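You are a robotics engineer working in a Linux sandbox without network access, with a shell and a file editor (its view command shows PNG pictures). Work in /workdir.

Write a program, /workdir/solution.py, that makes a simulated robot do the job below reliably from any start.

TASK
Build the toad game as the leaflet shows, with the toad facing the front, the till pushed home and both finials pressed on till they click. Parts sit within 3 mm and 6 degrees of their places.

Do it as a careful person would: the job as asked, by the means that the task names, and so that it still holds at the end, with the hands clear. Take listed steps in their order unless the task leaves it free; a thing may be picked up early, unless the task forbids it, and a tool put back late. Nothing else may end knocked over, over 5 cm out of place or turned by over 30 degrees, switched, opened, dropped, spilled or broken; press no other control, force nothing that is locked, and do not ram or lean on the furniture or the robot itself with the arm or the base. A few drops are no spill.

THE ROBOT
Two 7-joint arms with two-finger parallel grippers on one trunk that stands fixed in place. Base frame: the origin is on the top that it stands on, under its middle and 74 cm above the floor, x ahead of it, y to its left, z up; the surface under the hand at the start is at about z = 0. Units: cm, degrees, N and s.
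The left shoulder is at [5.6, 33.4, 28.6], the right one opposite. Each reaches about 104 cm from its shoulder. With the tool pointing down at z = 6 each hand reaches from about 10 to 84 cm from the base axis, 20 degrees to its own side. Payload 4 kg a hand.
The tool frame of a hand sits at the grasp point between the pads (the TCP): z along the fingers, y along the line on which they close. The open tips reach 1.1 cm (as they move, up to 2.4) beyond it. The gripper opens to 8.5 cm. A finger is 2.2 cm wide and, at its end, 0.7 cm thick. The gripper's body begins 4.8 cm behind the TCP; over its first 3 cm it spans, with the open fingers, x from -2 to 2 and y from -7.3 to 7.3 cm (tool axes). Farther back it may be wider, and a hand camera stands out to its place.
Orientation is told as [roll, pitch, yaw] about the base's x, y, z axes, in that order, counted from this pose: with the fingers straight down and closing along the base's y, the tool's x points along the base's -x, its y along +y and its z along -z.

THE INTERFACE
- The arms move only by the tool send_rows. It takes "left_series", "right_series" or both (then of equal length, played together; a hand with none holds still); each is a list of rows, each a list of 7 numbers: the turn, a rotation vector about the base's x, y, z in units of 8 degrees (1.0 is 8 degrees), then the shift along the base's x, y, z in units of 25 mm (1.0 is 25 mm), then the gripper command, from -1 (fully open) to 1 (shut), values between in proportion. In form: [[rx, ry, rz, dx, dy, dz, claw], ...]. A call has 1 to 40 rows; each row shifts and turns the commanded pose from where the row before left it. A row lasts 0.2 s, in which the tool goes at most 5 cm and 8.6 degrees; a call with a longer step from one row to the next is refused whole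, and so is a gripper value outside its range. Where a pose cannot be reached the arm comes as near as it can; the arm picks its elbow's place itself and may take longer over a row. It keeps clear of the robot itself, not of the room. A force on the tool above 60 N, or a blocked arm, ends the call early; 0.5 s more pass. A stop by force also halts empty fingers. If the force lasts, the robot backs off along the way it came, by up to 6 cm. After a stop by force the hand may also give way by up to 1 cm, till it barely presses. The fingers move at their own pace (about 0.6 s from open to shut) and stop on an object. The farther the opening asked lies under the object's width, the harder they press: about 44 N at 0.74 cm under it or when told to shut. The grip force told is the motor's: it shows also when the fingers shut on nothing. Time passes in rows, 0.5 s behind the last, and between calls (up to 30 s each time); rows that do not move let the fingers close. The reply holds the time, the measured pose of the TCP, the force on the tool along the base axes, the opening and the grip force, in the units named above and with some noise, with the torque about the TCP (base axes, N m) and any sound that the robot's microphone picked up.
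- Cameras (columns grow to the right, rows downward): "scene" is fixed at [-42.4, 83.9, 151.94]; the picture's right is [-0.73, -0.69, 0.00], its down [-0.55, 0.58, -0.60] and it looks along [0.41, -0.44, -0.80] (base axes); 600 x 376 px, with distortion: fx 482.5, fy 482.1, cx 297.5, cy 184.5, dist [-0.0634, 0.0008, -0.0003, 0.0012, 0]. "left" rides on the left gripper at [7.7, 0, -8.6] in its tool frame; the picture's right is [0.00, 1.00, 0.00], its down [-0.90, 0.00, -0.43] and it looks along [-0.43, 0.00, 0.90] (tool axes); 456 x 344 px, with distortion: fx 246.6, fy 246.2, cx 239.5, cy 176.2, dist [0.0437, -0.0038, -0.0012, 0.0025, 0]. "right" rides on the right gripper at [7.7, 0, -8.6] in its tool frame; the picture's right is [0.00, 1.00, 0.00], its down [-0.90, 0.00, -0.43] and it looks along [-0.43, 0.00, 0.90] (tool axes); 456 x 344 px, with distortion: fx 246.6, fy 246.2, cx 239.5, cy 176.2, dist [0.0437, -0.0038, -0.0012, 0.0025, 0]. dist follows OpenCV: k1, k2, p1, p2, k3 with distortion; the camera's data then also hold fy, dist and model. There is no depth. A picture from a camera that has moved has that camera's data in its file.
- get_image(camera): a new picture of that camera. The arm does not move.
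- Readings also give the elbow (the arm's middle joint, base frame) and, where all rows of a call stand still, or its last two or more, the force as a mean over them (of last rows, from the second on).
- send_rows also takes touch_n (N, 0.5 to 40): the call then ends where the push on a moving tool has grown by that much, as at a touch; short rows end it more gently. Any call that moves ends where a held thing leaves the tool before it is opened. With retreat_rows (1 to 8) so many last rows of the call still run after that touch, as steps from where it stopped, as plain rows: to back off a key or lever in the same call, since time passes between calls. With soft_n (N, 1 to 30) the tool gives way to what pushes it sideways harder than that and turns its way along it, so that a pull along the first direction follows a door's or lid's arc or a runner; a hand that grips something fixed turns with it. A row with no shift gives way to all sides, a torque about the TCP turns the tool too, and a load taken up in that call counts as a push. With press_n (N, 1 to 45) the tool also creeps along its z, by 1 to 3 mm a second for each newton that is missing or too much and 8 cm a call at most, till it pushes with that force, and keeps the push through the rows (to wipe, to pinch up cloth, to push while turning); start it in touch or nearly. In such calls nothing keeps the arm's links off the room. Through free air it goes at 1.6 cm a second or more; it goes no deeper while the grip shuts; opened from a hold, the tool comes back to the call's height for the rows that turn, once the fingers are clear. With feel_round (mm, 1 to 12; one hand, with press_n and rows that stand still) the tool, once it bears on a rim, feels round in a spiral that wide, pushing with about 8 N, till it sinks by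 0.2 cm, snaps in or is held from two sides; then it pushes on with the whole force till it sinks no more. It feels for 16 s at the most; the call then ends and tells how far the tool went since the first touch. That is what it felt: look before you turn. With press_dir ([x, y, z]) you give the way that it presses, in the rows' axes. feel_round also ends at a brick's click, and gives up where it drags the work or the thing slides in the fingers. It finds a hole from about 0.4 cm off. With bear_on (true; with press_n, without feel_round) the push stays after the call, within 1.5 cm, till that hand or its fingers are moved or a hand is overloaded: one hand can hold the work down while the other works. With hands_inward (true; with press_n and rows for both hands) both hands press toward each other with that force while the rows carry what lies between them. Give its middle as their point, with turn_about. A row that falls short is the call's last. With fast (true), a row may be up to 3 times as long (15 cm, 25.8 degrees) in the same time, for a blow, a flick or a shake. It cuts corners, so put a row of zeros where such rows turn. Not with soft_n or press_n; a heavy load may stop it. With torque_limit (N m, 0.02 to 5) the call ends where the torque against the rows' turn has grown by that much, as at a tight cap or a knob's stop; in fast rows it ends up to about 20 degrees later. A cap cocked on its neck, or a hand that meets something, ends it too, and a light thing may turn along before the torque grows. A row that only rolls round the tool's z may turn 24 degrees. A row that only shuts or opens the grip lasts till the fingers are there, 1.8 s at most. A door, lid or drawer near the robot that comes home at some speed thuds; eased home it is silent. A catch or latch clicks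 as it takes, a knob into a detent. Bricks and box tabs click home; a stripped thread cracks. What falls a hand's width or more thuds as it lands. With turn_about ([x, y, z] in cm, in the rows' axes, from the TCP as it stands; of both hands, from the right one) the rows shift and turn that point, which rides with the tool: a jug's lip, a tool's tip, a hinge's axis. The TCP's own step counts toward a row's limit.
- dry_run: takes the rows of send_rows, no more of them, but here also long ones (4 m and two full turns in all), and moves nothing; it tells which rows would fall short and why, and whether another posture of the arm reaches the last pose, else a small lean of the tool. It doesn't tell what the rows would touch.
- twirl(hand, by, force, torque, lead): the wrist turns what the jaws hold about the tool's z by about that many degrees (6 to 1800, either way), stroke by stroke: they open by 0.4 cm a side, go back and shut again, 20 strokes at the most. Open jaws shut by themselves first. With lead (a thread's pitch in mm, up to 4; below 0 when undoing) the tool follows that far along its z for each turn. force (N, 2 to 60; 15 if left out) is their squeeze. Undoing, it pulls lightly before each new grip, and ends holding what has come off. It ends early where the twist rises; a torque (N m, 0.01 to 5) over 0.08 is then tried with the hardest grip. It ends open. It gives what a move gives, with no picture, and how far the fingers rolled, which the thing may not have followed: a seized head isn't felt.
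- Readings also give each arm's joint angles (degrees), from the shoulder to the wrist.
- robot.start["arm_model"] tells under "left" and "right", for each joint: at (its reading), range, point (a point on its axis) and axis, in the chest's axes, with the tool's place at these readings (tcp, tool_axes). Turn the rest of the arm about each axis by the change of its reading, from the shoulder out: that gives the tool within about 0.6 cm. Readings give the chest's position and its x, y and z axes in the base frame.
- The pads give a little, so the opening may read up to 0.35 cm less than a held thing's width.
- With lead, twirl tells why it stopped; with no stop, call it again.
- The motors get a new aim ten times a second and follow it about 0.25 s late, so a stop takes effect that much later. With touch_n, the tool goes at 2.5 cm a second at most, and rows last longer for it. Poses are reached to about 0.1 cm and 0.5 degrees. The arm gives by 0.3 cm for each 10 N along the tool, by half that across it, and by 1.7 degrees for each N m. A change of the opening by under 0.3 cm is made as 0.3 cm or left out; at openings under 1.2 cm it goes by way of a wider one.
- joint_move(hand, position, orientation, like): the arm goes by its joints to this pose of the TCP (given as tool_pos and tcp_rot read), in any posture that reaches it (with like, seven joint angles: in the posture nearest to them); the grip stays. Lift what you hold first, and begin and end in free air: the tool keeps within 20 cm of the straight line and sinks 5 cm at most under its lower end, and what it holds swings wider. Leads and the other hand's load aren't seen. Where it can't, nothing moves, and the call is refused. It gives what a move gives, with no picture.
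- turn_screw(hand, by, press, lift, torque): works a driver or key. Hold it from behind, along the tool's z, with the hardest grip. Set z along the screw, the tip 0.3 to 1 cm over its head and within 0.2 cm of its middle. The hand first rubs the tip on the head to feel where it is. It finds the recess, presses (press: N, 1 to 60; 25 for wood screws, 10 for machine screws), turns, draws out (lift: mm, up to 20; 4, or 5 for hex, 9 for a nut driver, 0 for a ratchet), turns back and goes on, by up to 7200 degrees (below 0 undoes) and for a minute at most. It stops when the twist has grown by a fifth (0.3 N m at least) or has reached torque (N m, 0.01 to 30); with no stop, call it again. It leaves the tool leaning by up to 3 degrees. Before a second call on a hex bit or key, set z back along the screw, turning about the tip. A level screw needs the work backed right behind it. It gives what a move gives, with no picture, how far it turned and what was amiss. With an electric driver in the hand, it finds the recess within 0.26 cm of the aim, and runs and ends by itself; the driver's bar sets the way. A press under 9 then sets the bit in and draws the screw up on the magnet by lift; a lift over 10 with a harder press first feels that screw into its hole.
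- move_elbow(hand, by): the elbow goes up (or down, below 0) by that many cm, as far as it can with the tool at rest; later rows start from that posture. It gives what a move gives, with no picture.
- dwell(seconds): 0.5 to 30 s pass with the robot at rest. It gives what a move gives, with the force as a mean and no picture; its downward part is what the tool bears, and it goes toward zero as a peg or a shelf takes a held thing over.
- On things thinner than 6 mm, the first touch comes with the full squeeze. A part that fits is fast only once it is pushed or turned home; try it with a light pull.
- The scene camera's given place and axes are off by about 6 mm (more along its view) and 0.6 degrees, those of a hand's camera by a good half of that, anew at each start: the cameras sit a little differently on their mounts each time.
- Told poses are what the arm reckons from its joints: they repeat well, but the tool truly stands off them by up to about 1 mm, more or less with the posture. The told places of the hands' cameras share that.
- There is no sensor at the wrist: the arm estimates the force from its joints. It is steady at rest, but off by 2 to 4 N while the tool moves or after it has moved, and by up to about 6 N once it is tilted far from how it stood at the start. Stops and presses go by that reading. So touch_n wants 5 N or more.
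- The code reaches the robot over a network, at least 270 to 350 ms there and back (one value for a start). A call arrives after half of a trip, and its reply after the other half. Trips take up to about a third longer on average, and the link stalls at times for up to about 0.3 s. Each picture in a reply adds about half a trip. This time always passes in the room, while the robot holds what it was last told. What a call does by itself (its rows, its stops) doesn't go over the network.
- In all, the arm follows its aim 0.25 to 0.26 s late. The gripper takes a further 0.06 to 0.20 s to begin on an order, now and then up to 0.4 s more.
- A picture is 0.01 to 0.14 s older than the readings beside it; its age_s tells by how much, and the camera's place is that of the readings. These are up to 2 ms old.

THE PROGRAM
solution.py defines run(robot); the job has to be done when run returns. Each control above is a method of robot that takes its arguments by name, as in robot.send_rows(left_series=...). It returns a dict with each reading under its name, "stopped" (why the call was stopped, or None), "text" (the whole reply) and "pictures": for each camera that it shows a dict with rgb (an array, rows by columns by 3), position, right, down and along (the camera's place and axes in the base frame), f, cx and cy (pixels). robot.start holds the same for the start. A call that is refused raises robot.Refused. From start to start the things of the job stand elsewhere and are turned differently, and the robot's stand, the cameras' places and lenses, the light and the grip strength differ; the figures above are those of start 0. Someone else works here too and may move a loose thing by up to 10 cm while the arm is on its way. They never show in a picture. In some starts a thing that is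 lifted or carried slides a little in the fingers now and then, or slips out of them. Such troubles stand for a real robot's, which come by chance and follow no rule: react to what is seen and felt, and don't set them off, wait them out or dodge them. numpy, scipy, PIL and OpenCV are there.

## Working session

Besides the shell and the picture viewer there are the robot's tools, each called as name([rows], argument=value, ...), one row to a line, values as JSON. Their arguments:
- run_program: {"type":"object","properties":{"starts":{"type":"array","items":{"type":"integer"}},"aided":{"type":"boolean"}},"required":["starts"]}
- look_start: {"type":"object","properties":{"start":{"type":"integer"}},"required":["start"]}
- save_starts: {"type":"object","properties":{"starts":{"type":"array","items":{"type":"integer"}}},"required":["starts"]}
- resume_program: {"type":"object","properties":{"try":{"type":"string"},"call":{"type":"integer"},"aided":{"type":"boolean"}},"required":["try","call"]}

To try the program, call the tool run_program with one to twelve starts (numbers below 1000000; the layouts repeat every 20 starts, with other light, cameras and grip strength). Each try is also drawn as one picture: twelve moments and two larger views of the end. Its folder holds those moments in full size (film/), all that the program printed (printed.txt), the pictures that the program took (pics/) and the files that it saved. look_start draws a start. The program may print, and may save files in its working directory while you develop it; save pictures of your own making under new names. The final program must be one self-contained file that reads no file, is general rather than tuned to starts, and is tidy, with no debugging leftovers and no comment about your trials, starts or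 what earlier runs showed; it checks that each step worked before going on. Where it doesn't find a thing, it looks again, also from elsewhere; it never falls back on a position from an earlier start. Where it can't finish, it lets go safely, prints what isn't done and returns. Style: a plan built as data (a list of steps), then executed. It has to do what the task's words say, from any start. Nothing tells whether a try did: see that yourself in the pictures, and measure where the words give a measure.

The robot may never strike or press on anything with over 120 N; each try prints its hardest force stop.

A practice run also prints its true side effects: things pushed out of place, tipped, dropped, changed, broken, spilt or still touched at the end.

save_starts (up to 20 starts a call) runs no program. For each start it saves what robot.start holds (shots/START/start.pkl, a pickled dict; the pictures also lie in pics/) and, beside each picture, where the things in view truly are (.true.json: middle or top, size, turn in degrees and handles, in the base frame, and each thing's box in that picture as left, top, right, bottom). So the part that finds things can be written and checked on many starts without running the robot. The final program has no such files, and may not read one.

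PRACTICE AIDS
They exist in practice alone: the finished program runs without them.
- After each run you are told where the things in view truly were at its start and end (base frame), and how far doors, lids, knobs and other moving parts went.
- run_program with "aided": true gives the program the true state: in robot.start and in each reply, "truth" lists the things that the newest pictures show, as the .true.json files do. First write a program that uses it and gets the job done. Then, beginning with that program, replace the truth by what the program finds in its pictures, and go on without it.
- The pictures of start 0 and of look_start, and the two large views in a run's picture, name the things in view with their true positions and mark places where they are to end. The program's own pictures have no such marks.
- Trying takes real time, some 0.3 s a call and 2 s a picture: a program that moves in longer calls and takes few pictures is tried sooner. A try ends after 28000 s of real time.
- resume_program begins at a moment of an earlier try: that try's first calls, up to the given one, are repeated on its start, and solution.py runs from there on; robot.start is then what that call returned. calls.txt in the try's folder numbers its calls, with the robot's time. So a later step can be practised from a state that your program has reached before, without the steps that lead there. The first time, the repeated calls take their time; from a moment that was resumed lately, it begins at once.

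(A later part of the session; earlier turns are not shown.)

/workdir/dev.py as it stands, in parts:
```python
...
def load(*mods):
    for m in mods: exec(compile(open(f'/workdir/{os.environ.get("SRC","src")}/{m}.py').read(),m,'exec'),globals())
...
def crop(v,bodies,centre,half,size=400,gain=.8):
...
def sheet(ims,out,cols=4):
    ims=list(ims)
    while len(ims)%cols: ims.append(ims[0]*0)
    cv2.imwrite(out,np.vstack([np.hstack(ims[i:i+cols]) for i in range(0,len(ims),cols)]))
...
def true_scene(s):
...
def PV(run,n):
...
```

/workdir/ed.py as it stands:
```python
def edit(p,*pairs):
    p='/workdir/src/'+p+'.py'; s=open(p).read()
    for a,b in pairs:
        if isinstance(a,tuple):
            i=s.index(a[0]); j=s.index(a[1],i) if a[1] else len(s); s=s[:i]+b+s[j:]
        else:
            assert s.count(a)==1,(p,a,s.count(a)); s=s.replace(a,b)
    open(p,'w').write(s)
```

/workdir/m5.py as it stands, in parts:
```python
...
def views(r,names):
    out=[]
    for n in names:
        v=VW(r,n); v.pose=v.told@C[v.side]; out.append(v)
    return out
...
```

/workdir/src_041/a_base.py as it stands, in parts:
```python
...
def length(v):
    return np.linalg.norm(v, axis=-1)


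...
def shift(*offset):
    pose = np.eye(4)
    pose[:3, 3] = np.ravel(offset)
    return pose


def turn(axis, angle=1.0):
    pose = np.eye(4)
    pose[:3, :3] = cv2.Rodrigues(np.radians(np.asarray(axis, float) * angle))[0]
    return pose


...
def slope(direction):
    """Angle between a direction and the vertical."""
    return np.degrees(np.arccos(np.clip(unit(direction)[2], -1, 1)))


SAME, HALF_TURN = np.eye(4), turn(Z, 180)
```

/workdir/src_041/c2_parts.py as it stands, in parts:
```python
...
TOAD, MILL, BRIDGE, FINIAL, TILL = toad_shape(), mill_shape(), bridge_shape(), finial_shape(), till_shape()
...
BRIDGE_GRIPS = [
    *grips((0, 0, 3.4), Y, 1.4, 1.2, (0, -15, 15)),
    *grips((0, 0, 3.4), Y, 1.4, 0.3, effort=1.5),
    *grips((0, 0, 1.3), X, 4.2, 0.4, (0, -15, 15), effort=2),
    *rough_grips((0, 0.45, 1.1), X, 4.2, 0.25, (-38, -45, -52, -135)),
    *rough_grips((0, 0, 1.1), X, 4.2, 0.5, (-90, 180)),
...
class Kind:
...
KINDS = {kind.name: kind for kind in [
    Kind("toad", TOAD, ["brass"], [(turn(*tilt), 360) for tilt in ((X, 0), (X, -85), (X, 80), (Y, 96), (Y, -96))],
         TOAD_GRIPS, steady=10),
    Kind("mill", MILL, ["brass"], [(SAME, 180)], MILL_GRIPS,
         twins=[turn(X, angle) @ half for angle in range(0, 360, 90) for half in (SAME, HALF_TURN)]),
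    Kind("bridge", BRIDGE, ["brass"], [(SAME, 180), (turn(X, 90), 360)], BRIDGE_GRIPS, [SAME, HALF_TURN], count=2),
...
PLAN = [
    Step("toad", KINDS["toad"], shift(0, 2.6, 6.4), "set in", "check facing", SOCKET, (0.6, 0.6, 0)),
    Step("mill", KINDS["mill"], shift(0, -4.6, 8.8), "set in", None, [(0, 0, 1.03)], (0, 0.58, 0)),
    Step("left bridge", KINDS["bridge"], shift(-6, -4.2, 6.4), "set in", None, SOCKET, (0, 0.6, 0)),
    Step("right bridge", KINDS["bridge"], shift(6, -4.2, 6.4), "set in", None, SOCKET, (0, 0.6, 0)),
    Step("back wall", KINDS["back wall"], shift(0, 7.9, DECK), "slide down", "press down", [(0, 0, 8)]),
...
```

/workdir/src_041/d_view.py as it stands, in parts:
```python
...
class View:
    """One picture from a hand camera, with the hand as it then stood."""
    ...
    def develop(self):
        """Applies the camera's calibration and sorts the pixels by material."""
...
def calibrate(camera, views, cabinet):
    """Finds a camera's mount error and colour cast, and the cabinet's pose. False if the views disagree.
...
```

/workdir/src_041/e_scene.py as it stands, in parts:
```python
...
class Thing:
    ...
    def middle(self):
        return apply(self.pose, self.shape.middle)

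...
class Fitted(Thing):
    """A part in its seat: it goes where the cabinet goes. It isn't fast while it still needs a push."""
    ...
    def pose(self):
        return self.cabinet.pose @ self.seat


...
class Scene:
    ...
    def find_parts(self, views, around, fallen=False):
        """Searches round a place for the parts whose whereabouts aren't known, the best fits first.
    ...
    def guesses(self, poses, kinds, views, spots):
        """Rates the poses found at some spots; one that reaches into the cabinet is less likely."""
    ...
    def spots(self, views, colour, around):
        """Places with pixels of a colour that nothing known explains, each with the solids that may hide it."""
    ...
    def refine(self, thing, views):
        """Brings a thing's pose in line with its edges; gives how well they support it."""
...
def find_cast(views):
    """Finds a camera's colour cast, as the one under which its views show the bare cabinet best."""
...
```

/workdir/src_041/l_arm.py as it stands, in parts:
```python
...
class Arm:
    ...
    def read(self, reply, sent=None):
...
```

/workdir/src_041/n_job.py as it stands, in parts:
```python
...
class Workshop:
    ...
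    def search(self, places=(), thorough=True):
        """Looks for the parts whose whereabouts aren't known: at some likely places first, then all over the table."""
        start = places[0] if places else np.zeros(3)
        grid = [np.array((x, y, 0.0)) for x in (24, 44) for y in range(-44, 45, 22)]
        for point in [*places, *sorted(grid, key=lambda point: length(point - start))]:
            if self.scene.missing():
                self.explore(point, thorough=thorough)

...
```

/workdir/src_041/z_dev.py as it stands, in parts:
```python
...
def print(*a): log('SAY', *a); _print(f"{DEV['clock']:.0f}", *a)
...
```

View /workdir/tmp/a.png

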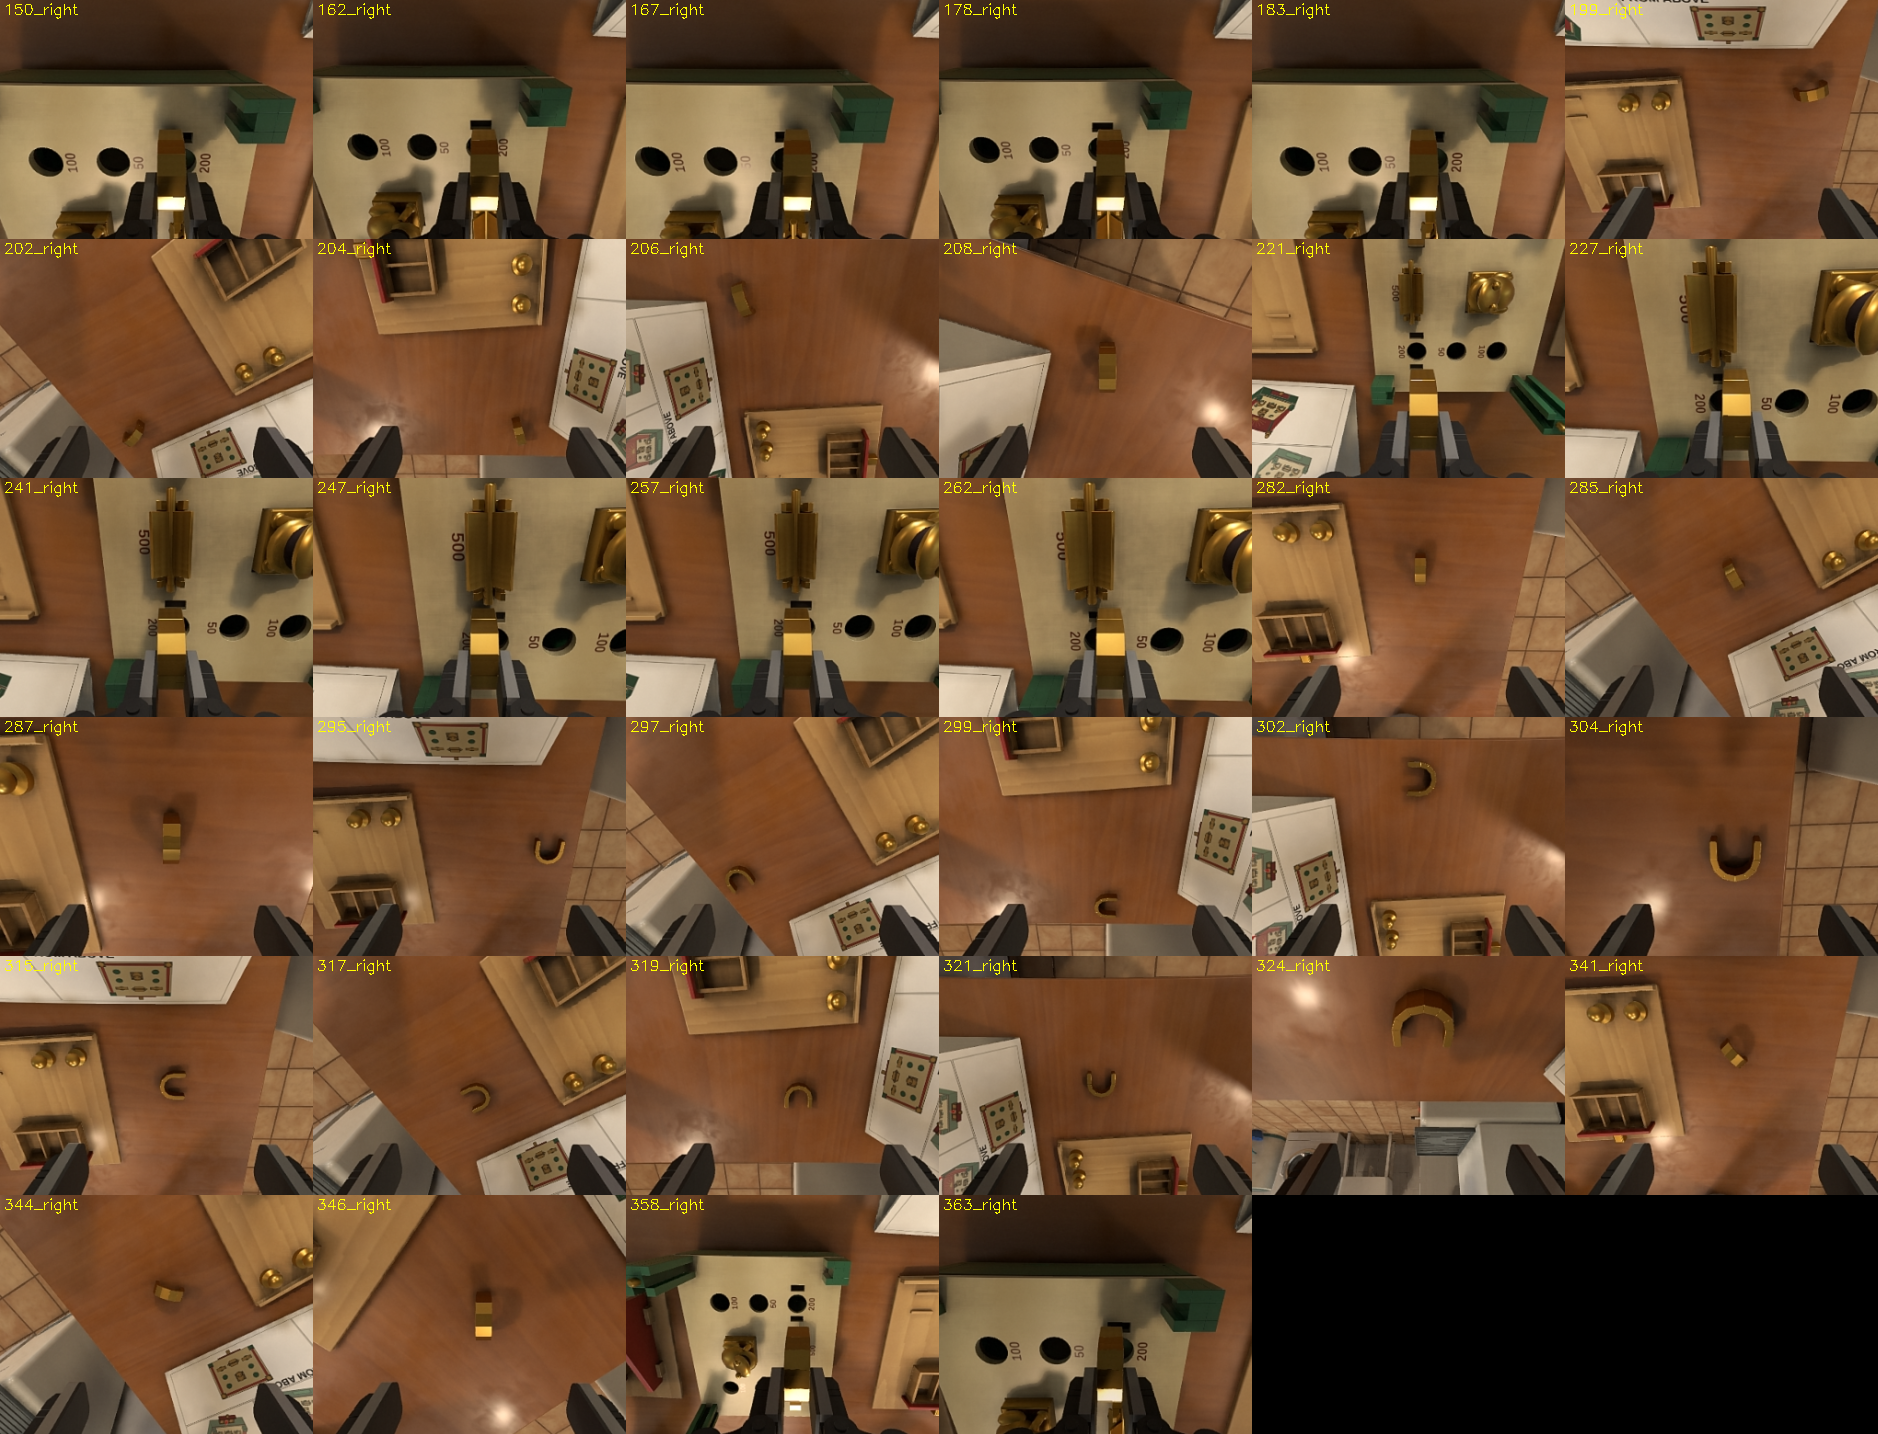

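```bash
cd /workdir; grep -h "FOUND bridge" runs/*/log.txt /dev/null -H | sed 's/runs.//; s/.log.txt//' | cut -c1-150 | tail -32; cat > e6.py <<'E'
from ed import edit
edit('c2_parts',('''    Kind("bridge", BRIDGE, ["brass"], [(SAME, 180), (turn(X, 90), 360)], BRIDGE_GRIPS, [SAME, HALF_TURN], count=2),
''','''    Kind("bridge", BRIDGE, ["brass"], [(SAME, 180), (turn(X, 90), 360), *((turn(Y, a), 360) for a in (165, 135, 105))],
         BRIDGE_GRIPS, [SAME, HALF_TURN], count=2, tops=[((0, 0, 3.8), 0.3)]),
'''),
('shift(-6, -4.2, 6.4), "set in", None,','shift(-6, -4.2, 6.4), "set in", "press down",'),
('shift(6, -4.2, 6.4), "set in", None,','shift(6, -4.2, 6.4), "set in", "press down",'))
E
python e6.py; cat runs/046_start228/pics/195_right.json | cut -c1-500
```

```text
029_start182:698#276 FOUND bridge [11.7 17.9 0.7] tilt 90 level true [([11.8, 17.7, 0.7], 90, 162.0)]
029_start182:766#297 FOUND bridge [11.5 19.5 0.7] tilt 90 level true [([11.6, 19.3, 0.7], 90, 174.0)]
029_start185:243#109 FOUND bridge [37.8 -3.3 1.9] tilt 0 level true [([37.9, -3.3, 1.9], 0, 128.0)]
029_start186:294#130 FOUND bridge [37.5 -3.9 0.7] tilt 90 level true [([37.5, -3.8, 0.7], 90, 180.0)]
029_start187:294#124 FOUND bridge [18.9 8.6 1.9] tilt 0 level true [([19.0, 8.6, 1.9], 0, 31.0)]
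029_start187:337#145 FOUND bridge [35.3 -31.0 2.7] tilt 0 level true [([35.3, -31.1, 2.7], 0, 170.0)]
029_start189:273#116 FOUND bridge [35.7 -10.3 0.7] tilt 90 level true [([35.5, -10.3, 1.9], 106, 87.0)]
029_start189:398#165 FOUND bridge [35.4 -10.4 0.7] tilt 90 level true [([35.3, -10.1, 1.4], 96, 80.0)]
029_start189:468#187 FOUND bridge [33.7 -10.5 1.4] tilt 90  true [([33.7, -10.5, 1.4], 91, 109.0)]
029_start189:535#207 FOUND bridge [32.4 -10.8 0.7] tilt 90 level true [([32.3, -10.8, 0.7], 90, 108.0)]
029_start189:598#228 FOUND bridge [30.7 -10.9 0.7] tilt 90 level true [([30.6, -10.8, 0.7], 90, 104.0)]
029_start189:764#289 FOUND bridge [54.2 19.7 0.7] tilt 90 level true [([54.1, 19.9, 0.7], 90, 134.0)]
029_start191:247#110 FOUND bridge [47.5 13.2 1.9] tilt 0 level true [([47.6, 13.1, 1.9], 0, -133.0)]
029_start192:494#176 FOUND bridge [31.8 -28.5 2.7] tilt 0 level true [([31.8, -28.6, 2.7], 0, -6.0)]
029_start196:247#110 FOUND bridge [37.2 13.1 1.9] tilt 0 level true [([37.1, 13.2, 1.9], 0, 96.0)]
029_start198:212#100 FOUND bridge [37.3 -16.6 2.7] tilt 0 level true [([37.2, -16.7, 2.7], 0, 95.0)]
037_start180:215#103 FOUND bridge [16.6 9.2 1.9] tilt 0 level true [([16.6, 9.2, 1.9], 0, -138.0)]
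037_start182:242#112 FOUND bridge [11.1 13.5 1.9] tilt 0 level true [([11.2, 13.4, 1.9], 0, 165.0)]
037_start186:275#124 FOUND bridge [37.8 -1.6 1.9] tilt 0 level true [([37.8, -1.5, 1.9], 0, -180.0)]
037_start186:404#189 FOUND bridge [38.9 -7.9 1.9] tilt 0 level true [([38.9, -7.8, 1.9], 0, -134.0)]
037_start188:215#104 FOUND bridge [35.3 -12.2 1.9] tilt 0 level true [([35.5, -12.0, 2.3], 13, 33.0)]
037_start189:252#108 FOUND bridge [37.1 -10.3 1.4] tilt 167  true [([37.0, -10.3, 1.9], 166, 109.0)]
037_start194:248#123 FOUND bridge [39.1 12.5 1.9] tilt 0 level true [([39.2, 12.6, 1.9], 0, -76.0)]
037_start197:248#109 FOUND bridge [33.9 -15.1 2.3] tilt 21  true [([34.0, -15.1, 2.3], 22, -142.0)]
037_start197:528#223 FOUND bridge [42.5 -3.9 1.9] tilt 168  true [([42.5, -4.0, 1.8], 165, 143.0)]
038_start183:373#181 FOUND bridge [33.8 -24.8 2.7] tilt 0 level true [([33.8, -24.8, 2.7], 0, -7.0)]
038_start189:265#115 FOUND bridge [35.6 -10.7 1.2] tilt 93  true [([35.4, -10.8, 1.2], 94, 112.0)]
038_start197:252#112 FOUND bridge [33.0 -15.1 0.7] tilt 90 level true [([33.2, -15.1, 0.7], 90, -180.0)]
038_start197:376#164 FOUND bridge [50.9 -4.0 0.7] tilt 90 level true [([50.9, -4.1, 0.7], 90, 134.0)]
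038_start197:427#183 FOUND bridge [51.1 6.1 0.7] tilt 90 level true [([51.0, 6.0, 0.7], 90, -114.0)]
038_start197:525#222 FOUND bridge [50.7 7.6 0.7] tilt 90 level true [([50.7, 7.5, 0.7], 90, 153.0)]
040_start221:321#154 FOUND bridge [37.8 -17.8 2.7] tilt 0 level true [([37.9, -17.8, 2.7], 0, 47.0)]
{"position": [58.68, -0.07, 33.66], "right": [-0.0055, -1.0, -0.0033], "down": [-0.9058, 0.0037, 0.4239], "along": [-0.4238, 0.0054, -0.9058], "f": 246.6, "cx": 239.5, "cy": 176.2, "fy": 246.2, "dist": [0.0437, -0.0038, -0.0012, 0.0025, 0], "model": "radial", "age_s": 0.047}
```

```bash
cd /workdir; cat > t141.py <<'E'
from dev import *
import re,dataclasses
np.set_printoptions(suppress=True,precision=1)
jobs=[]
for f in sorted(glob.glob('runs/0[2-4]*/log.txt')):
    run=f.split('/')[1]
    if run[:3] not in ('028','029','037','038','040'): continue
    L=open(f).read().split('\n'); looks=[]; before=''; first=True
    for i,l in enumerate(L):
        m=re.search(r'LOOK (\d+) (.) (\S*)',l)
        if m: looks.append((int(m[1]),m[2]))
        if ' find_parts ' in l:
            new=[b for b in re.findall(r'bridge\[(.*?)\]/(\d+)',l) if b[0] not in before]; before=l
            th=any('EXPLORED' in x for x in L[i+1:i+14] if x.split()[0]==l.split()[0]) if l.strip() else False
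            vs=[n for n,s in looks[-(4 if th else 2):]]
            if new: jobs.append((run,vs+([1] if first and not th and vs[0]<14 else []),th,new,first)); first=False
rng=np.random.default_rng(0); seen=set(); J=[]
for j in jobs:
    lay=int(j[0].split('start')[1])%20
    if not j[4] or (lay,j[0][:3]>'03') not in seen: J.append(j)
    if j[4]: seen.add((lay,j[0][:3]>'03'))
part=int(sys.argv[1]); bad=0;n=0
for run,vs,th,new,first in J[part::2]:
    try: views=[PV(run,k) for k in vs]; nxt=PV(run,max(vs)+1)
    except Exception as e: continue
    for v in views: v.camera=nxt.camera if v.d['side']==nxt.d['side'] else views[0].camera; v.develop()
    sc=nxt.scene; T=[t for v in views for t in v.d['truth'] if 'bridge' in t['name']]
    mids=[np.array(b[0].split(),float) for b in new]
    out=[p for p in sc.loose if p.kind.name=='bridge' and min(length(p.middle-m) for m in mids)<.7]
    if not out or not T: continue
    sc.loose=[p for p in sc.loose if p not in out]; k=len(sc.loose); t0=time.process_time()
    sc.find_parts(views,out[0].middle,th)
    for p in sc.loose[k:]:
        if p.kind.name!='bridge': continue
        sc.refine(p,views); t=min(T,key=lambda t:length(p.middle-t['centre'])); e=length(p.middle-t['centre']); tilt=slope(p.pose[:3,2]); n+=1
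        old=min(out,key=lambda o:length(o.middle-p.middle))
        if e>.45 or abs(tilt-t['tilt'])>8 or t['tilt']>100: bad+=1; print(run,vs,th,'new',p.middle,round(tilt),p.level,'old',old.middle,round(slope(old.pose[:3,2])),'true',t['centre'],t['tilt'],f'{time.process_time()-t0:.0f}s',flush=True)
    if sum(p.kind.name=='bridge' for p in sc.loose[k:])!=len(out): print(run,vs,'MISSED')
print('n',n,'listed',bad)
E
export OMP_NUM_THREADS=1; time (timeout 560 python t141.py 0 > tmp/o0.txt 2>&1 & timeout 560 python t141.py 1 > tmp/o1.txt 2>&1; wait); cat tmp/o0.txt tmp/o1.txt
```

```text
028_start188 [22, 23, 24, 25] True new [42.3  7.8  1.9] 0 True old [42.3  7.8  1.9] 0 true [42.8, 8.2, 1.9] 0 4s
029_start187 [38, 39] False new [49.9 12.2  1.9] 0 True old [50.8 12.2  1.9] 0 true [50.9, 12.2, 1.9] 0 0s
029_start189 [22, 23, 24, 25] True new [ 35.7 -10.3   0.7] 90 True old [ 35.7 -10.3   0.7] 90 true [35.5, -10.3, 1.9] 106 4s
n 75 listed 3
029_start189 [31, 32, 33, 34] True new [ 35.4 -10.2   0.6] 94 False old [ 35.4 -10.4   0.7] 90 true [35.3, -10.1, 1.4] 96 3s
037_start188 [22, 23, 24, 25] True new [ 35.3 -12.2   1.9] 0 True old [ 35.3 -12.2   1.9] 0 true [35.5, -12.0, 2.3] 13 3s
037_start189 [22, 23, 24, 25] True new [ 37.1 -10.3   1.8] 165 True old [ 37.1 -10.3   1.4] 167 true [37.0, -10.3, 1.9] 166 1s
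n 68 listed 3
real	1m55.283s
user	3m31.592s
sys	0m0.310s
```

```bash
cd /workdir; cat > t142.py <<'E'
from dev import *
from PIL import Image
np.set_printoptions(suppress=True,precision=2)
def LV(run,name,cam,gap=8.5):
    p=json.load(open(f'runs/{run}/pics/{name}.json')); p['rgb']=np.array(Image.open(f'runs/{run}/pics/{name}.png').convert('RGB'))
    v=View(p,cam,gap,None); v.rgb=p['rgb']; v.name=name; return v
if __name__=='__main__':
    cam=PV('040_start228',1).camera; cam.error=np.eye(4); run='046_start228'
    vs=[LV(run,n,cam) for n in ('002_right','030_right','032_right','035_right')]
    find_cast(vs[:1]); sc=true_scene(228); cab=sc.furnishing['cabinet']; print(calibrate(cam,vs[:1]+vs[2:],cab),cab.middle)
    views=[LV(run,n,cam) for n in ('195_right','198_right')]
    sc.loose=[p for p in sc.loose if p.kind.name not in('toad','mill','bridge')]
    sc.fitted={s.name:Fitted(s.kind,s.seat,cab) for s in PLAN[:3]}
    k=len(sc.loose); B=KINDS['bridge']
    for g in sorted(sc.guesses(resting_poses,[B],views,sc.spots(views,'brass',np.array([50,0,0]))[:1]),key=lambda g:-g.merit): print(round(g.merit,2),round(g.support,2),g.part.middle,round(slope(g.part.pose[:3,2])))
    sc.find_parts(views,np.array([50,0,0])); p=sc.loose[-1]; print(p.kind.name,p.middle,slope(p.pose[:3,2]))
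    sheet([crop(v,[p],p.middle,5) for v in views+[LV(run,'200_right',cam)]],'tmp/a.png',3)
    vs=[PV('029_start187',k) for k in (38,39)]; nxt=PV('029_start187',40); s2=nxt.scene; s2.loose=[q for q in s2.loose if not(q.kind is B and q.middle[0]>48)]
    for g in sorted(s2.guesses(resting_poses,[B],vs,s2.spots(vs,'brass',np.array([50,12,0]))[:3]),key=lambda g:-g.merit)[:6]: print(round(g.merit,2),round(g.support,2),g.part.middle,round(slope(g.part.pose[:3,2])))
E
OMP_NUM_THREADS=1 python t142.py
```

```text
True [31.23  6.57  7.9 ]
8.86 0.7 [51.08  0.14  1.89] 135
6.41 0.58 [51.07  0.67  1.98] 105
5.4 0.48 [51.04  0.76  1.84] 165
5.3 0.52 [51.06  0.7   1.98] 105
5.17 0.47 [51.04  0.92  1.84] 165
3.33 0.4 [51.   0.9  1.9] 0
0.0 0.19 [52.48  1.5   0.7 ] 90
0.0 0.2 [50.21  0.29  0.7 ] 90
0.0 0.23 [52.14  0.36  0.7 ] 90
bridge [51.07  0.14  1.89] 135.0
5.82 0.66 [50.28 12.29  1.9 ] 0
4.97 0.56 [50.47 12.09  1.98] 105
4.46 0.51 [51.25 12.09  1.98] 105
4.37 0.57 [50.27 12.08  1.89] 135
4.23 0.62 [51.53 12.1   1.84] 165
3.78 0.53 [51.38 12.11  1.89] 135
```

View /workdir/tmp/a.png

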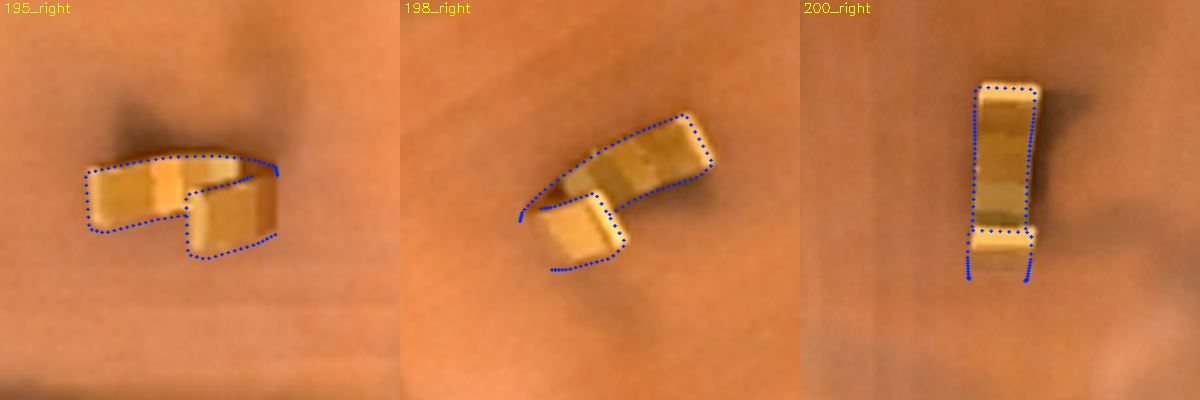

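```bash
cd /workdir && ls && diff -r src src_041; ls -d */ | head -50
```

```text
build.py
cases.py
chk.py
dev.py
e1.py
e2.py
e3.py
e4.py
e5.py
e6.py
ed.py
ex1.py
exp_small.py
geo.py
lg.sh
lib0.py
lib1.py
lib2.py
m1.py
m2.py
m3.py
m4.py
m5.py
m6.py
m7.py
m8.py
m9.py
mk.py
mk_test.py
pics
runs
shots
solution.py
src
src_014
src_016
src_017
src_018
src_018pre
src_019
src_021
src_022
src_023
src_028
src_039
src_041
start0
t1.py
t10.py
t100.py
t101.py
t102.py
t103.py
t104.py
t105.py
t106.py
t107.py
t108.py
t109.py
t11.py
t110.py
t111.py
t112.py
t113.py
t114.py
t115.py
t116.py
t117.py
t118.py
t119.py
t12.py
t120.py
t121.py
t13.py
t130.py
t131.py
t132.py
t133.py
t134.py
t135.py
t136.py
t137.py
t138.py
t14.py
t140.py
t141.py
t142.py
t15.py
t16.py
t17.py
t18.py
t19.py
t2.py
t20.py
t21.py
t22.py
t23.py
t24.py
t25.py
t26.py
t27.py
t3.py
t30.py
t31.py
t32.py
t33.py
t34.py
t35.py
t36.py
t37.py
t38.py
t39.py
t4.py
t40.py
t41.py
t42.py
t43.py
t44.py
t45.py
t5.py
t50.py
t51.py
t52.py
t53.py
t6.py
t60.py
t61.py
t62.py
t63.py
t64.py
t7.py
t70.py
t71.py
t72.py
t73.py
t74.py
t75.py
t76.py
t77.py
t78.py
t8.py
t80.py
t81.py
t82.py
t83.py
t84.py
t85.py
t86.py
t87.py
t88.py
t89.py
t9.py
t90.py
t91.py
t92.py
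t93.py
t94.py
t95.py
t96.py
t97.py
t98.py
t99.py
t_kin.py
tmp
viz.py
diff -r src/c2_parts.py src_041/c2_parts.py
153,154c153
<     Kind("bridge", BRIDGE, ["brass"], [(SAME, 180), (turn(X, 90), 360), *((turn(Y, a), 360) for a in (165, 135, 105))],
<          BRIDGE_GRIPS, [SAME, HALF_TURN], count=2, tops=[((0, 0, 3.8), 0.3)]),
---
>     Kind("bridge", BRIDGE, ["brass"], [(SAME, 180), (turn(X, 90), 360)], BRIDGE_GRIPS, [SAME, HALF_TURN], count=2),
179,180c178,179
<     Step("left bridge", KINDS["bridge"], shift(-6, -4.2, 6.4), "set in", "press down", SOCKET, (0, 0.6, 0)),
<     Step("right bridge", KINDS["bridge"], shift(6, -4.2, 6.4), "set in", "press down", SOCKET, (0, 0.6, 0)),
---
>     Step("left bridge", KINDS["bridge"], shift(-6, -4.2, 6.4), "set in", None, SOCKET, (0, 0.6, 0)),
>     Step("right bridge", KINDS["bridge"], shift(6, -4.2, 6.4), "set in", None, SOCKET, (0, 0.6, 0)),
pics/
runs/
shots/
src/
src_014/
src_016/
src_017/
src_018/
src_018pre/
src_019/
src_021/
src_022/
src_023/
src_028/
src_039/
src_041/
start0/
tmp/
```

```bash
cd /workdir && cat src/c2_parts.py && wc -l src/*.py
```

```text
def toad_shape():
    head = apply(shift(0, -0.7, 4.6) @ turn(X, -25), ball((0, 0, 0), (1.3, 1.3, 0.5)))
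    return Shape(0.2, brass=[box((-1.8, 1.8), (-1.8, 1.8), (0, 1.4)), ball((0, 0.55, 2.7), (1.5, 1.5, 1.25)),
                             ball((0, -0.95, 3.35), (1.4, 1.35, 0.33)), head,
                             *both_sides(ball((0.82, -0.1, 5.05), 0.32), ball((1.35, 0.8, 2), (0.45, 1, 0.58)),
                                         rod((1.3, -1.3, 1.4), (1.1, -0.8, 3), 0.28, 6))],
                 grey=[ball((0, -0.6, 3.9), (1.1, 1.1, 0.5))])


def mill_shape():
    blade = box((-1.68, 1.68), (-1.45, 1.45), (-0.1, 0.1))
    return Shape(0.2, brass=[rod((-2.7, 0, 0), (2.7, 0, 0), 0.23), apply(turn(X, 45), blade),
                             apply(turn(X, -45), blade)])


def bridge_shape():
    spokes = [np.array([np.cos(a), np.sin(a)]) for a in np.radians(np.arange(0, 181, 30))]
    arch = [slab([radius * spoke + (0, 1.7) for spoke in pair for radius in (1.5, 2.1)], 0.7)
            for pair in zip(spokes, spokes[1:])]
    return Shape(0.2, brass=both_sides(box((1.5, 2.1), (-0.7, 0.7), (0, 1.7))) + arch)


def finial_shape():
    return Shape(0.2, brass=[lathe([(1.2, 0), (1.2, 1.1)], 24), lathe([(0.55, 1.1), (0.55, 1.8)], 12),
                             ball((0, 0, 2.35), 0.9, 20)])


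def till_shape():
    frame = [box((-5, 5), (0, 6), (0, 0.3)), box((-5, 5), (5.6, 6), (0.3, 2.3)), box((-5, 5), (0, 0.4), (0.3, 2.3)),
             *both_sides(box((4.6, 5), (0.4, 5.6), (0.3, 2.3)), box((1.5, 1.85), (0.4, 5.6), (0.3, 2.3)))]
    plate = [box((-5.6, 5.6), (-0.6, 0), zs) for zs in ((0, 2.29), (2.29, 3))]
    front = mark("red", [(-5.6, -0.6, 0), (5.6, -0.6, 0), (5.6, -0.6, 3), (-5.6, -0.6, 3)])
    return Shape(0.3, [front], wood=frame, red=plate, brass=[box((-0.8, 0.8), (-2.6, -0.6), (0.9, 2.1))])


def back_wall_shape():
    top = [(x, 8.3 - 0.65 * (x / 9.4) ** 2) for x in np.linspace(-9.4, 9.4, 9)]
    return Shape(0.4, red=[slab(top + [(9.4, 0), (-9.4, 0)], 0.4)])


def side_wall_shape():
    return Shape(0.4, red=[slab([(-7.4, 0), (7.4, 0), (7.4, 7.6), (5, 7.6), (-7.4, 2.85)], 0.4)])


TOAD, MILL, BRIDGE, FINIAL, TILL = toad_shape(), mill_shape(), bridge_shape(), finial_shape(), till_shape()
WALLS = BACK_WALL, SIDE_WALL = back_wall_shape(), side_wall_shape()
BOARD = Shape(0.6, tray=[box((-10, 10), (-11.5, 11.5), (0, 0.8)), box((-10, 10), (10.85, 11.5), (0.8, 2)),
                         *[rod((x, 8.5, 0.8), (x, 8.5, 1.5), 0.25, 6) for x in (2.5, 7)]])
RACK = Shape(0.6, tray=[box((-11, 11), (-8.5, 8.5), (0, 0.8)),
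                        *both_sides(*[box((3.2, 5.8), (y + 0.45 * side, y + 0.9 * side), (0.8, 2.2))
                                      for y in (-5.5, 0, 5.5) for side in (-1, 1)])])
LEAFLET = Shape(1.5, paper=[apply(turn(Z, 90), slab([(-9.65, 0), (9.65, 26.5), (9.65, 0)], 21))])
STAND = Shape(1.5, black=[lathe([(4.5, 0), (4.5, 8)]), box((-9, 5), (-2.6, 2.6), (6, 9)),
                          rod((0, 0, 8), (-5, 0, 60), 2.5),
                          *[lathe([(5.6, 0), (5.6, 35)]) + (6, y, 0) for y in (-33, 33)]])


def resting(shape, rotation):
    """The pose in which a shape, so turned, stands on z = 0 with its middle over the origin."""
    middle = apply(rotation, shape.middle)
    return shift(-middle[0], -middle[1], -apply(rotation, shape.corners)[:, 2].min()) @ rotation


# A rough grip serves to set a part down or to hand it over, never to bring it into its seat.
Grip = namedtuple("Grip", "tool width effort rough")


def grips(pinch, across, width, bite, leans=(0,), rolls=(0, 180), effort=0.0, rough=False):
    """Tool poses in a part's frame. The pads close on the pinch point; their tips pass it by the bite."""
    tools = [shift(pinch) @ turn(across, lean) @ align(Y, across) @ DOWN @ turn(Z, roll)
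             for lean in leans for roll in rolls]
    return [Grip(tool @ shift(0, 0, bite - fingertip(width)), width, effort, rough) for tool in tools]


def rough_grips(pinch, across, width, bite, leans, effort=1.0):
    return grips(pinch, across, width, bite, leans, effort=effort, rough=True)


def wall_grips(shape, x, z):
    """Grips by the faces: off the middle, so that the hand's camera sees the nearer end; and rough ones all round."""
    found = grips((x, 0, z), Y, 0.8, 1.2, rolls=[180]) + grips((x, 0, z + 0.8), Y, 0.8, 1.2, rolls=[180], effort=1)
    for lean in range(0, 360, 45):
        outside = shape.middle + 20 * turn(Y, lean)[:3, 2]
        depth = 20 * shape.entry(outside, shape.middle[None])[0][0] + 1.2
        found += rough_grips(outside - depth * turn(Y, lean)[:3, 2], Y, 0.8, 0.8, [lean], 2)
    return found


STEEP = [lean for lean in range(-165, 181, 15) if abs(lean) > 15]
TOAD_GRIPS = [
    *grips((0, 0, 1.4), X, 3.6, 0.62, (0, -15, 15)),
    *rough_grips((0, 0, 1.4), X, 3.6, 0.4, STEEP),
    *rough_grips((1.2, 0, 1.3), Y, 3.6, 0.45, (45, 90, 135)),
    *rough_grips((-1.2, 0, 1.3), Y, 3.6, 0.45, (-45, -90, -135))]
MILL_GRIPS = [
    *grips((0, 0, 0), X, 5.4, 0.85),
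    *grips((0, 0, 0), X, 5.4, 0.6, (0, -15, 15), effort=0.5),
    *grips((0, 0, 0), Y, 2.2, 0.3, effort=2),
    *rough_grips((0, 0, 0), X, 5.4, 0.4, (30, 45, 60)),
    *rough_grips((0.6, 0, 0.4), Y, 2.2, 0.3, (45, 90))]
BRIDGE_GRIPS = [
    *grips((0, 0, 3.4), Y, 1.4, 1.2, (0, -15, 15)),
    *grips((0, 0, 3.4), Y, 1.4, 0.3, effort=1.5),
    *grips((0, 0, 1.3), X, 4.2, 0.4, (0, -15, 15), effort=2),
    *rough_grips((0, 0.45, 1.1), X, 4.2, 0.25, (-38, -45, -52, -135)),
    *rough_grips((0, 0, 1.1), X, 4.2, 0.5, (-90, 180)),
    *rough_grips((1.8, 0, 1.9), Y, 1.4, 0.6, (45, 90, 135)),
    *rough_grips((0, 0, 1.9), Z, 3.8, 0.5, [180], effort=2)]
BACK_WALL_GRIPS = [
    *wall_grips(BACK_WALL, 3.8, 4),
    *rough_grips((8.3, 0, 3.96), Z, 7.92, 0.3, (0, 180))]
SIDE_WALL_GRIPS = [
    *wall_grips(SIDE_WALL, 1.6, 4),
    *rough_grips((-6.3, 0, 1.84), Z, 3.68, 0.3, (0, 180)),
    *rough_grips((6.2, 0, 3.8), Z, 7.6, 0.3, (0, 180))]
FINIAL_GRIPS = [
    *grips((0, 0, 0.65), X, 2.4, 0.45),
    *rough_grips((0, 0, 0.8), X, 2.4, 0.4, (-58, -65)),
    *rough_grips((0, 0, 0.8), X, 2.4, 0.4, (-30, -73, -100, -140), effort=3),
    *rough_grips((0, 0, 1.63), Z, 3.25, 0.3, [180], effort=3),
    *rough_grips((0, 1, 0.55), Z, 1.1, 0.2, [180], effort=3)]
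TILL_GRIPS = [
    *grips((0, -2.3, 1.5), X, 1.6, 0.65, (0, -8, 12), rolls=[0]),
    *rough_grips((0, 3, 2), X, 3.7, 0.5, range(-30, 31, 15)),
    *rough_grips((0, -1.9, 1.5), X, 1.6, 0.4, (0, 45, 90, 135, 180), effort=2),
    *rough_grips((0, -1.9, 1.5), Z, 1.2, 0.4, (-45, 0, 45), effort=2),
    *rough_grips((3.4, 2.7, 1.3), Y, 6.6, 0.3, (0, 45, 90, 180), effort=3),
    *rough_grips((-3.4, 2.7, 1.3), Y, 6.6, 0.3, (0, -45, -90, 180), effort=3)]


@dataclass(eq=False)
class Kind:
    name: str
    shape: Shape
    colours: list                       # the colours by which it is found
    rests: tuple = ((SAME, 360),)       # the ways it can lie, upright first, each with its range of headings
    grips: tuple = ()
    twins: tuple = (SAME,)              # the turns that leave it the same
    count: int = 1
    steady: float = 0                   # the tilt from which it rocks back upright
    tops: tuple = ()                    # where it is pressed down, each with how far its height there may be off


TRAYS, FACING_READER = ("board", "rack"), turn(Z, -95)
FURNISHING = {kind.name: kind for kind in [
    Kind("cabinet", CABINET, ["cream", "dark", "green"]), Kind("board", BOARD, ["tray"], [(SAME, 180)]),
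    Kind("rack", RACK, ["tray"], [(SAME, 180)]), Kind("leaflet", LEAFLET, ["paper"], [(FACING_READER, 20)])]}
KINDS = {kind.name: kind for kind in [
    Kind("toad", TOAD, ["brass"], [(turn(*tilt), 360) for tilt in ((X, 0), (X, -85), (X, 80), (Y, 96), (Y, -96))],
         TOAD_GRIPS, steady=10),
    Kind("mill", MILL, ["brass"], [(SAME, 180)], MILL_GRIPS,
         twins=[turn(X, angle) @ half for angle in range(0, 360, 90) for half in (SAME, HALF_TURN)]),
    Kind("bridge", BRIDGE, ["brass"], [(SAME, 180), (turn(X, 90), 360), *((turn(Y, a), 360) for a in (165, 135, 105))],
         BRIDGE_GRIPS, [SAME, HALF_TURN], count=2, tops=[((0, 0, 3.8), 0.3)]),
    Kind("back wall", BACK_WALL, ["red"], [(SAME, 180), (turn(X, 90), 360)], BACK_WALL_GRIPS, [SAME, HALF_TURN],
         tops=[((0, 0, 8.3), 0.3)]),
    Kind("side wall", SIDE_WALL, ["red"], [(turn(X, tilt), 360) for tilt in (0, 90, -90)], SIDE_WALL_GRIPS, count=2,
         tops=[((5, 0, 7.6), 0.3), ((-2, 0, 4.92), 0.6)]),
    Kind("finial", FINIAL, ["brass"], [(SAME, 1), (turn(X, 101), 360)], FINIAL_GRIPS,
         twins=[turn(Z, angle) for angle in range(0, 360, 30)], count=2, steady=20, tops=[((0, 0, 3.25), 0.3)]),
    Kind("till", TILL, ["red", "brass"], [(turn(X, tilt), 360) for tilt in (0, -90, 173.5)], TILL_GRIPS)]}


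# ---------------------------------------------------------------------------
# The plan, in the leaflet's order
# ---------------------------------------------------------------------------

# seat:   the part's place in the cabinet's frame
# insert: how the hand brings it there
# finish: what is left to do once the hand has let go
# gates:  where, counted from the seat, it enters a socket, a groove or an opening
# beside: a shift that sets a small part on the rim instead, to feel how deep it lies in the fingers
Step = namedtuple("Step", "name kind seat insert finish gates beside", defaults=[None])
SOCKET, PIN, SIDE_GROOVES = [(0, 0, 0.6)], [(0, 0, 0.8)], [(0, -0.25, 8), (0, 0, 3)]
LENGTHWISE = turn(Z, 90)
PLAN = [
    Step("toad", KINDS["toad"], shift(0, 2.6, 6.4), "set in", "check facing", SOCKET, (0.6, 0.6, 0)),
    Step("mill", KINDS["mill"], shift(0, -4.6, 8.8), "set in", None, [(0, 0, 1.03)], (0, 0.58, 0)),
    Step("left bridge", KINDS["bridge"], shift(-6, -4.2, 6.4), "set in", "press down", SOCKET, (0, 0.6, 0)),
    Step("right bridge", KINDS["bridge"], shift(6, -4.2, 6.4), "set in", "press down", SOCKET, (0, 0.6, 0)),
    Step("back wall", KINDS["back wall"], shift(0, 7.9, DECK), "slide down", "press down", [(0, 0, 8)]),
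    Step("left wall", KINDS["side wall"], shift(-9.9, 0, DECK) @ LENGTHWISE, "slide down", "press down", SIDE_GROOVES),
    Step("right wall", KINDS["side wall"], shift(9.9, 0, DECK) @ LENGTHWISE, "slide down", "press down", SIDE_GROOVES),
    Step("left finial", KINDS["finial"], shift(-9.9, 7.9, POST_TOP), "set in", "click on", PIN, (0, 0.6, 0)),
    Step("right finial", KINDS["finial"], shift(9.9, 7.9, POST_TOP), "set in", "click on", PIN, (0, 0.6, 0)),
    Step("till", KINDS["till"], shift(0, -9, 1.5), "slide in", "push home", [(0, -6, 0.2)])]
    94 src/a_base.py
   153 src/b_shape.py
   186 src/c2_parts.py
    71 src/c_models.py
   411 src/d_view.py
   296 src/e_scene.py
    72 src/k_kin.py
   166 src/l_arm.py
   276 src/m_plan.py
   188 src/n_job.py
   513 src/o_build.py
   169 src/z_dev.py
  2595 total
```

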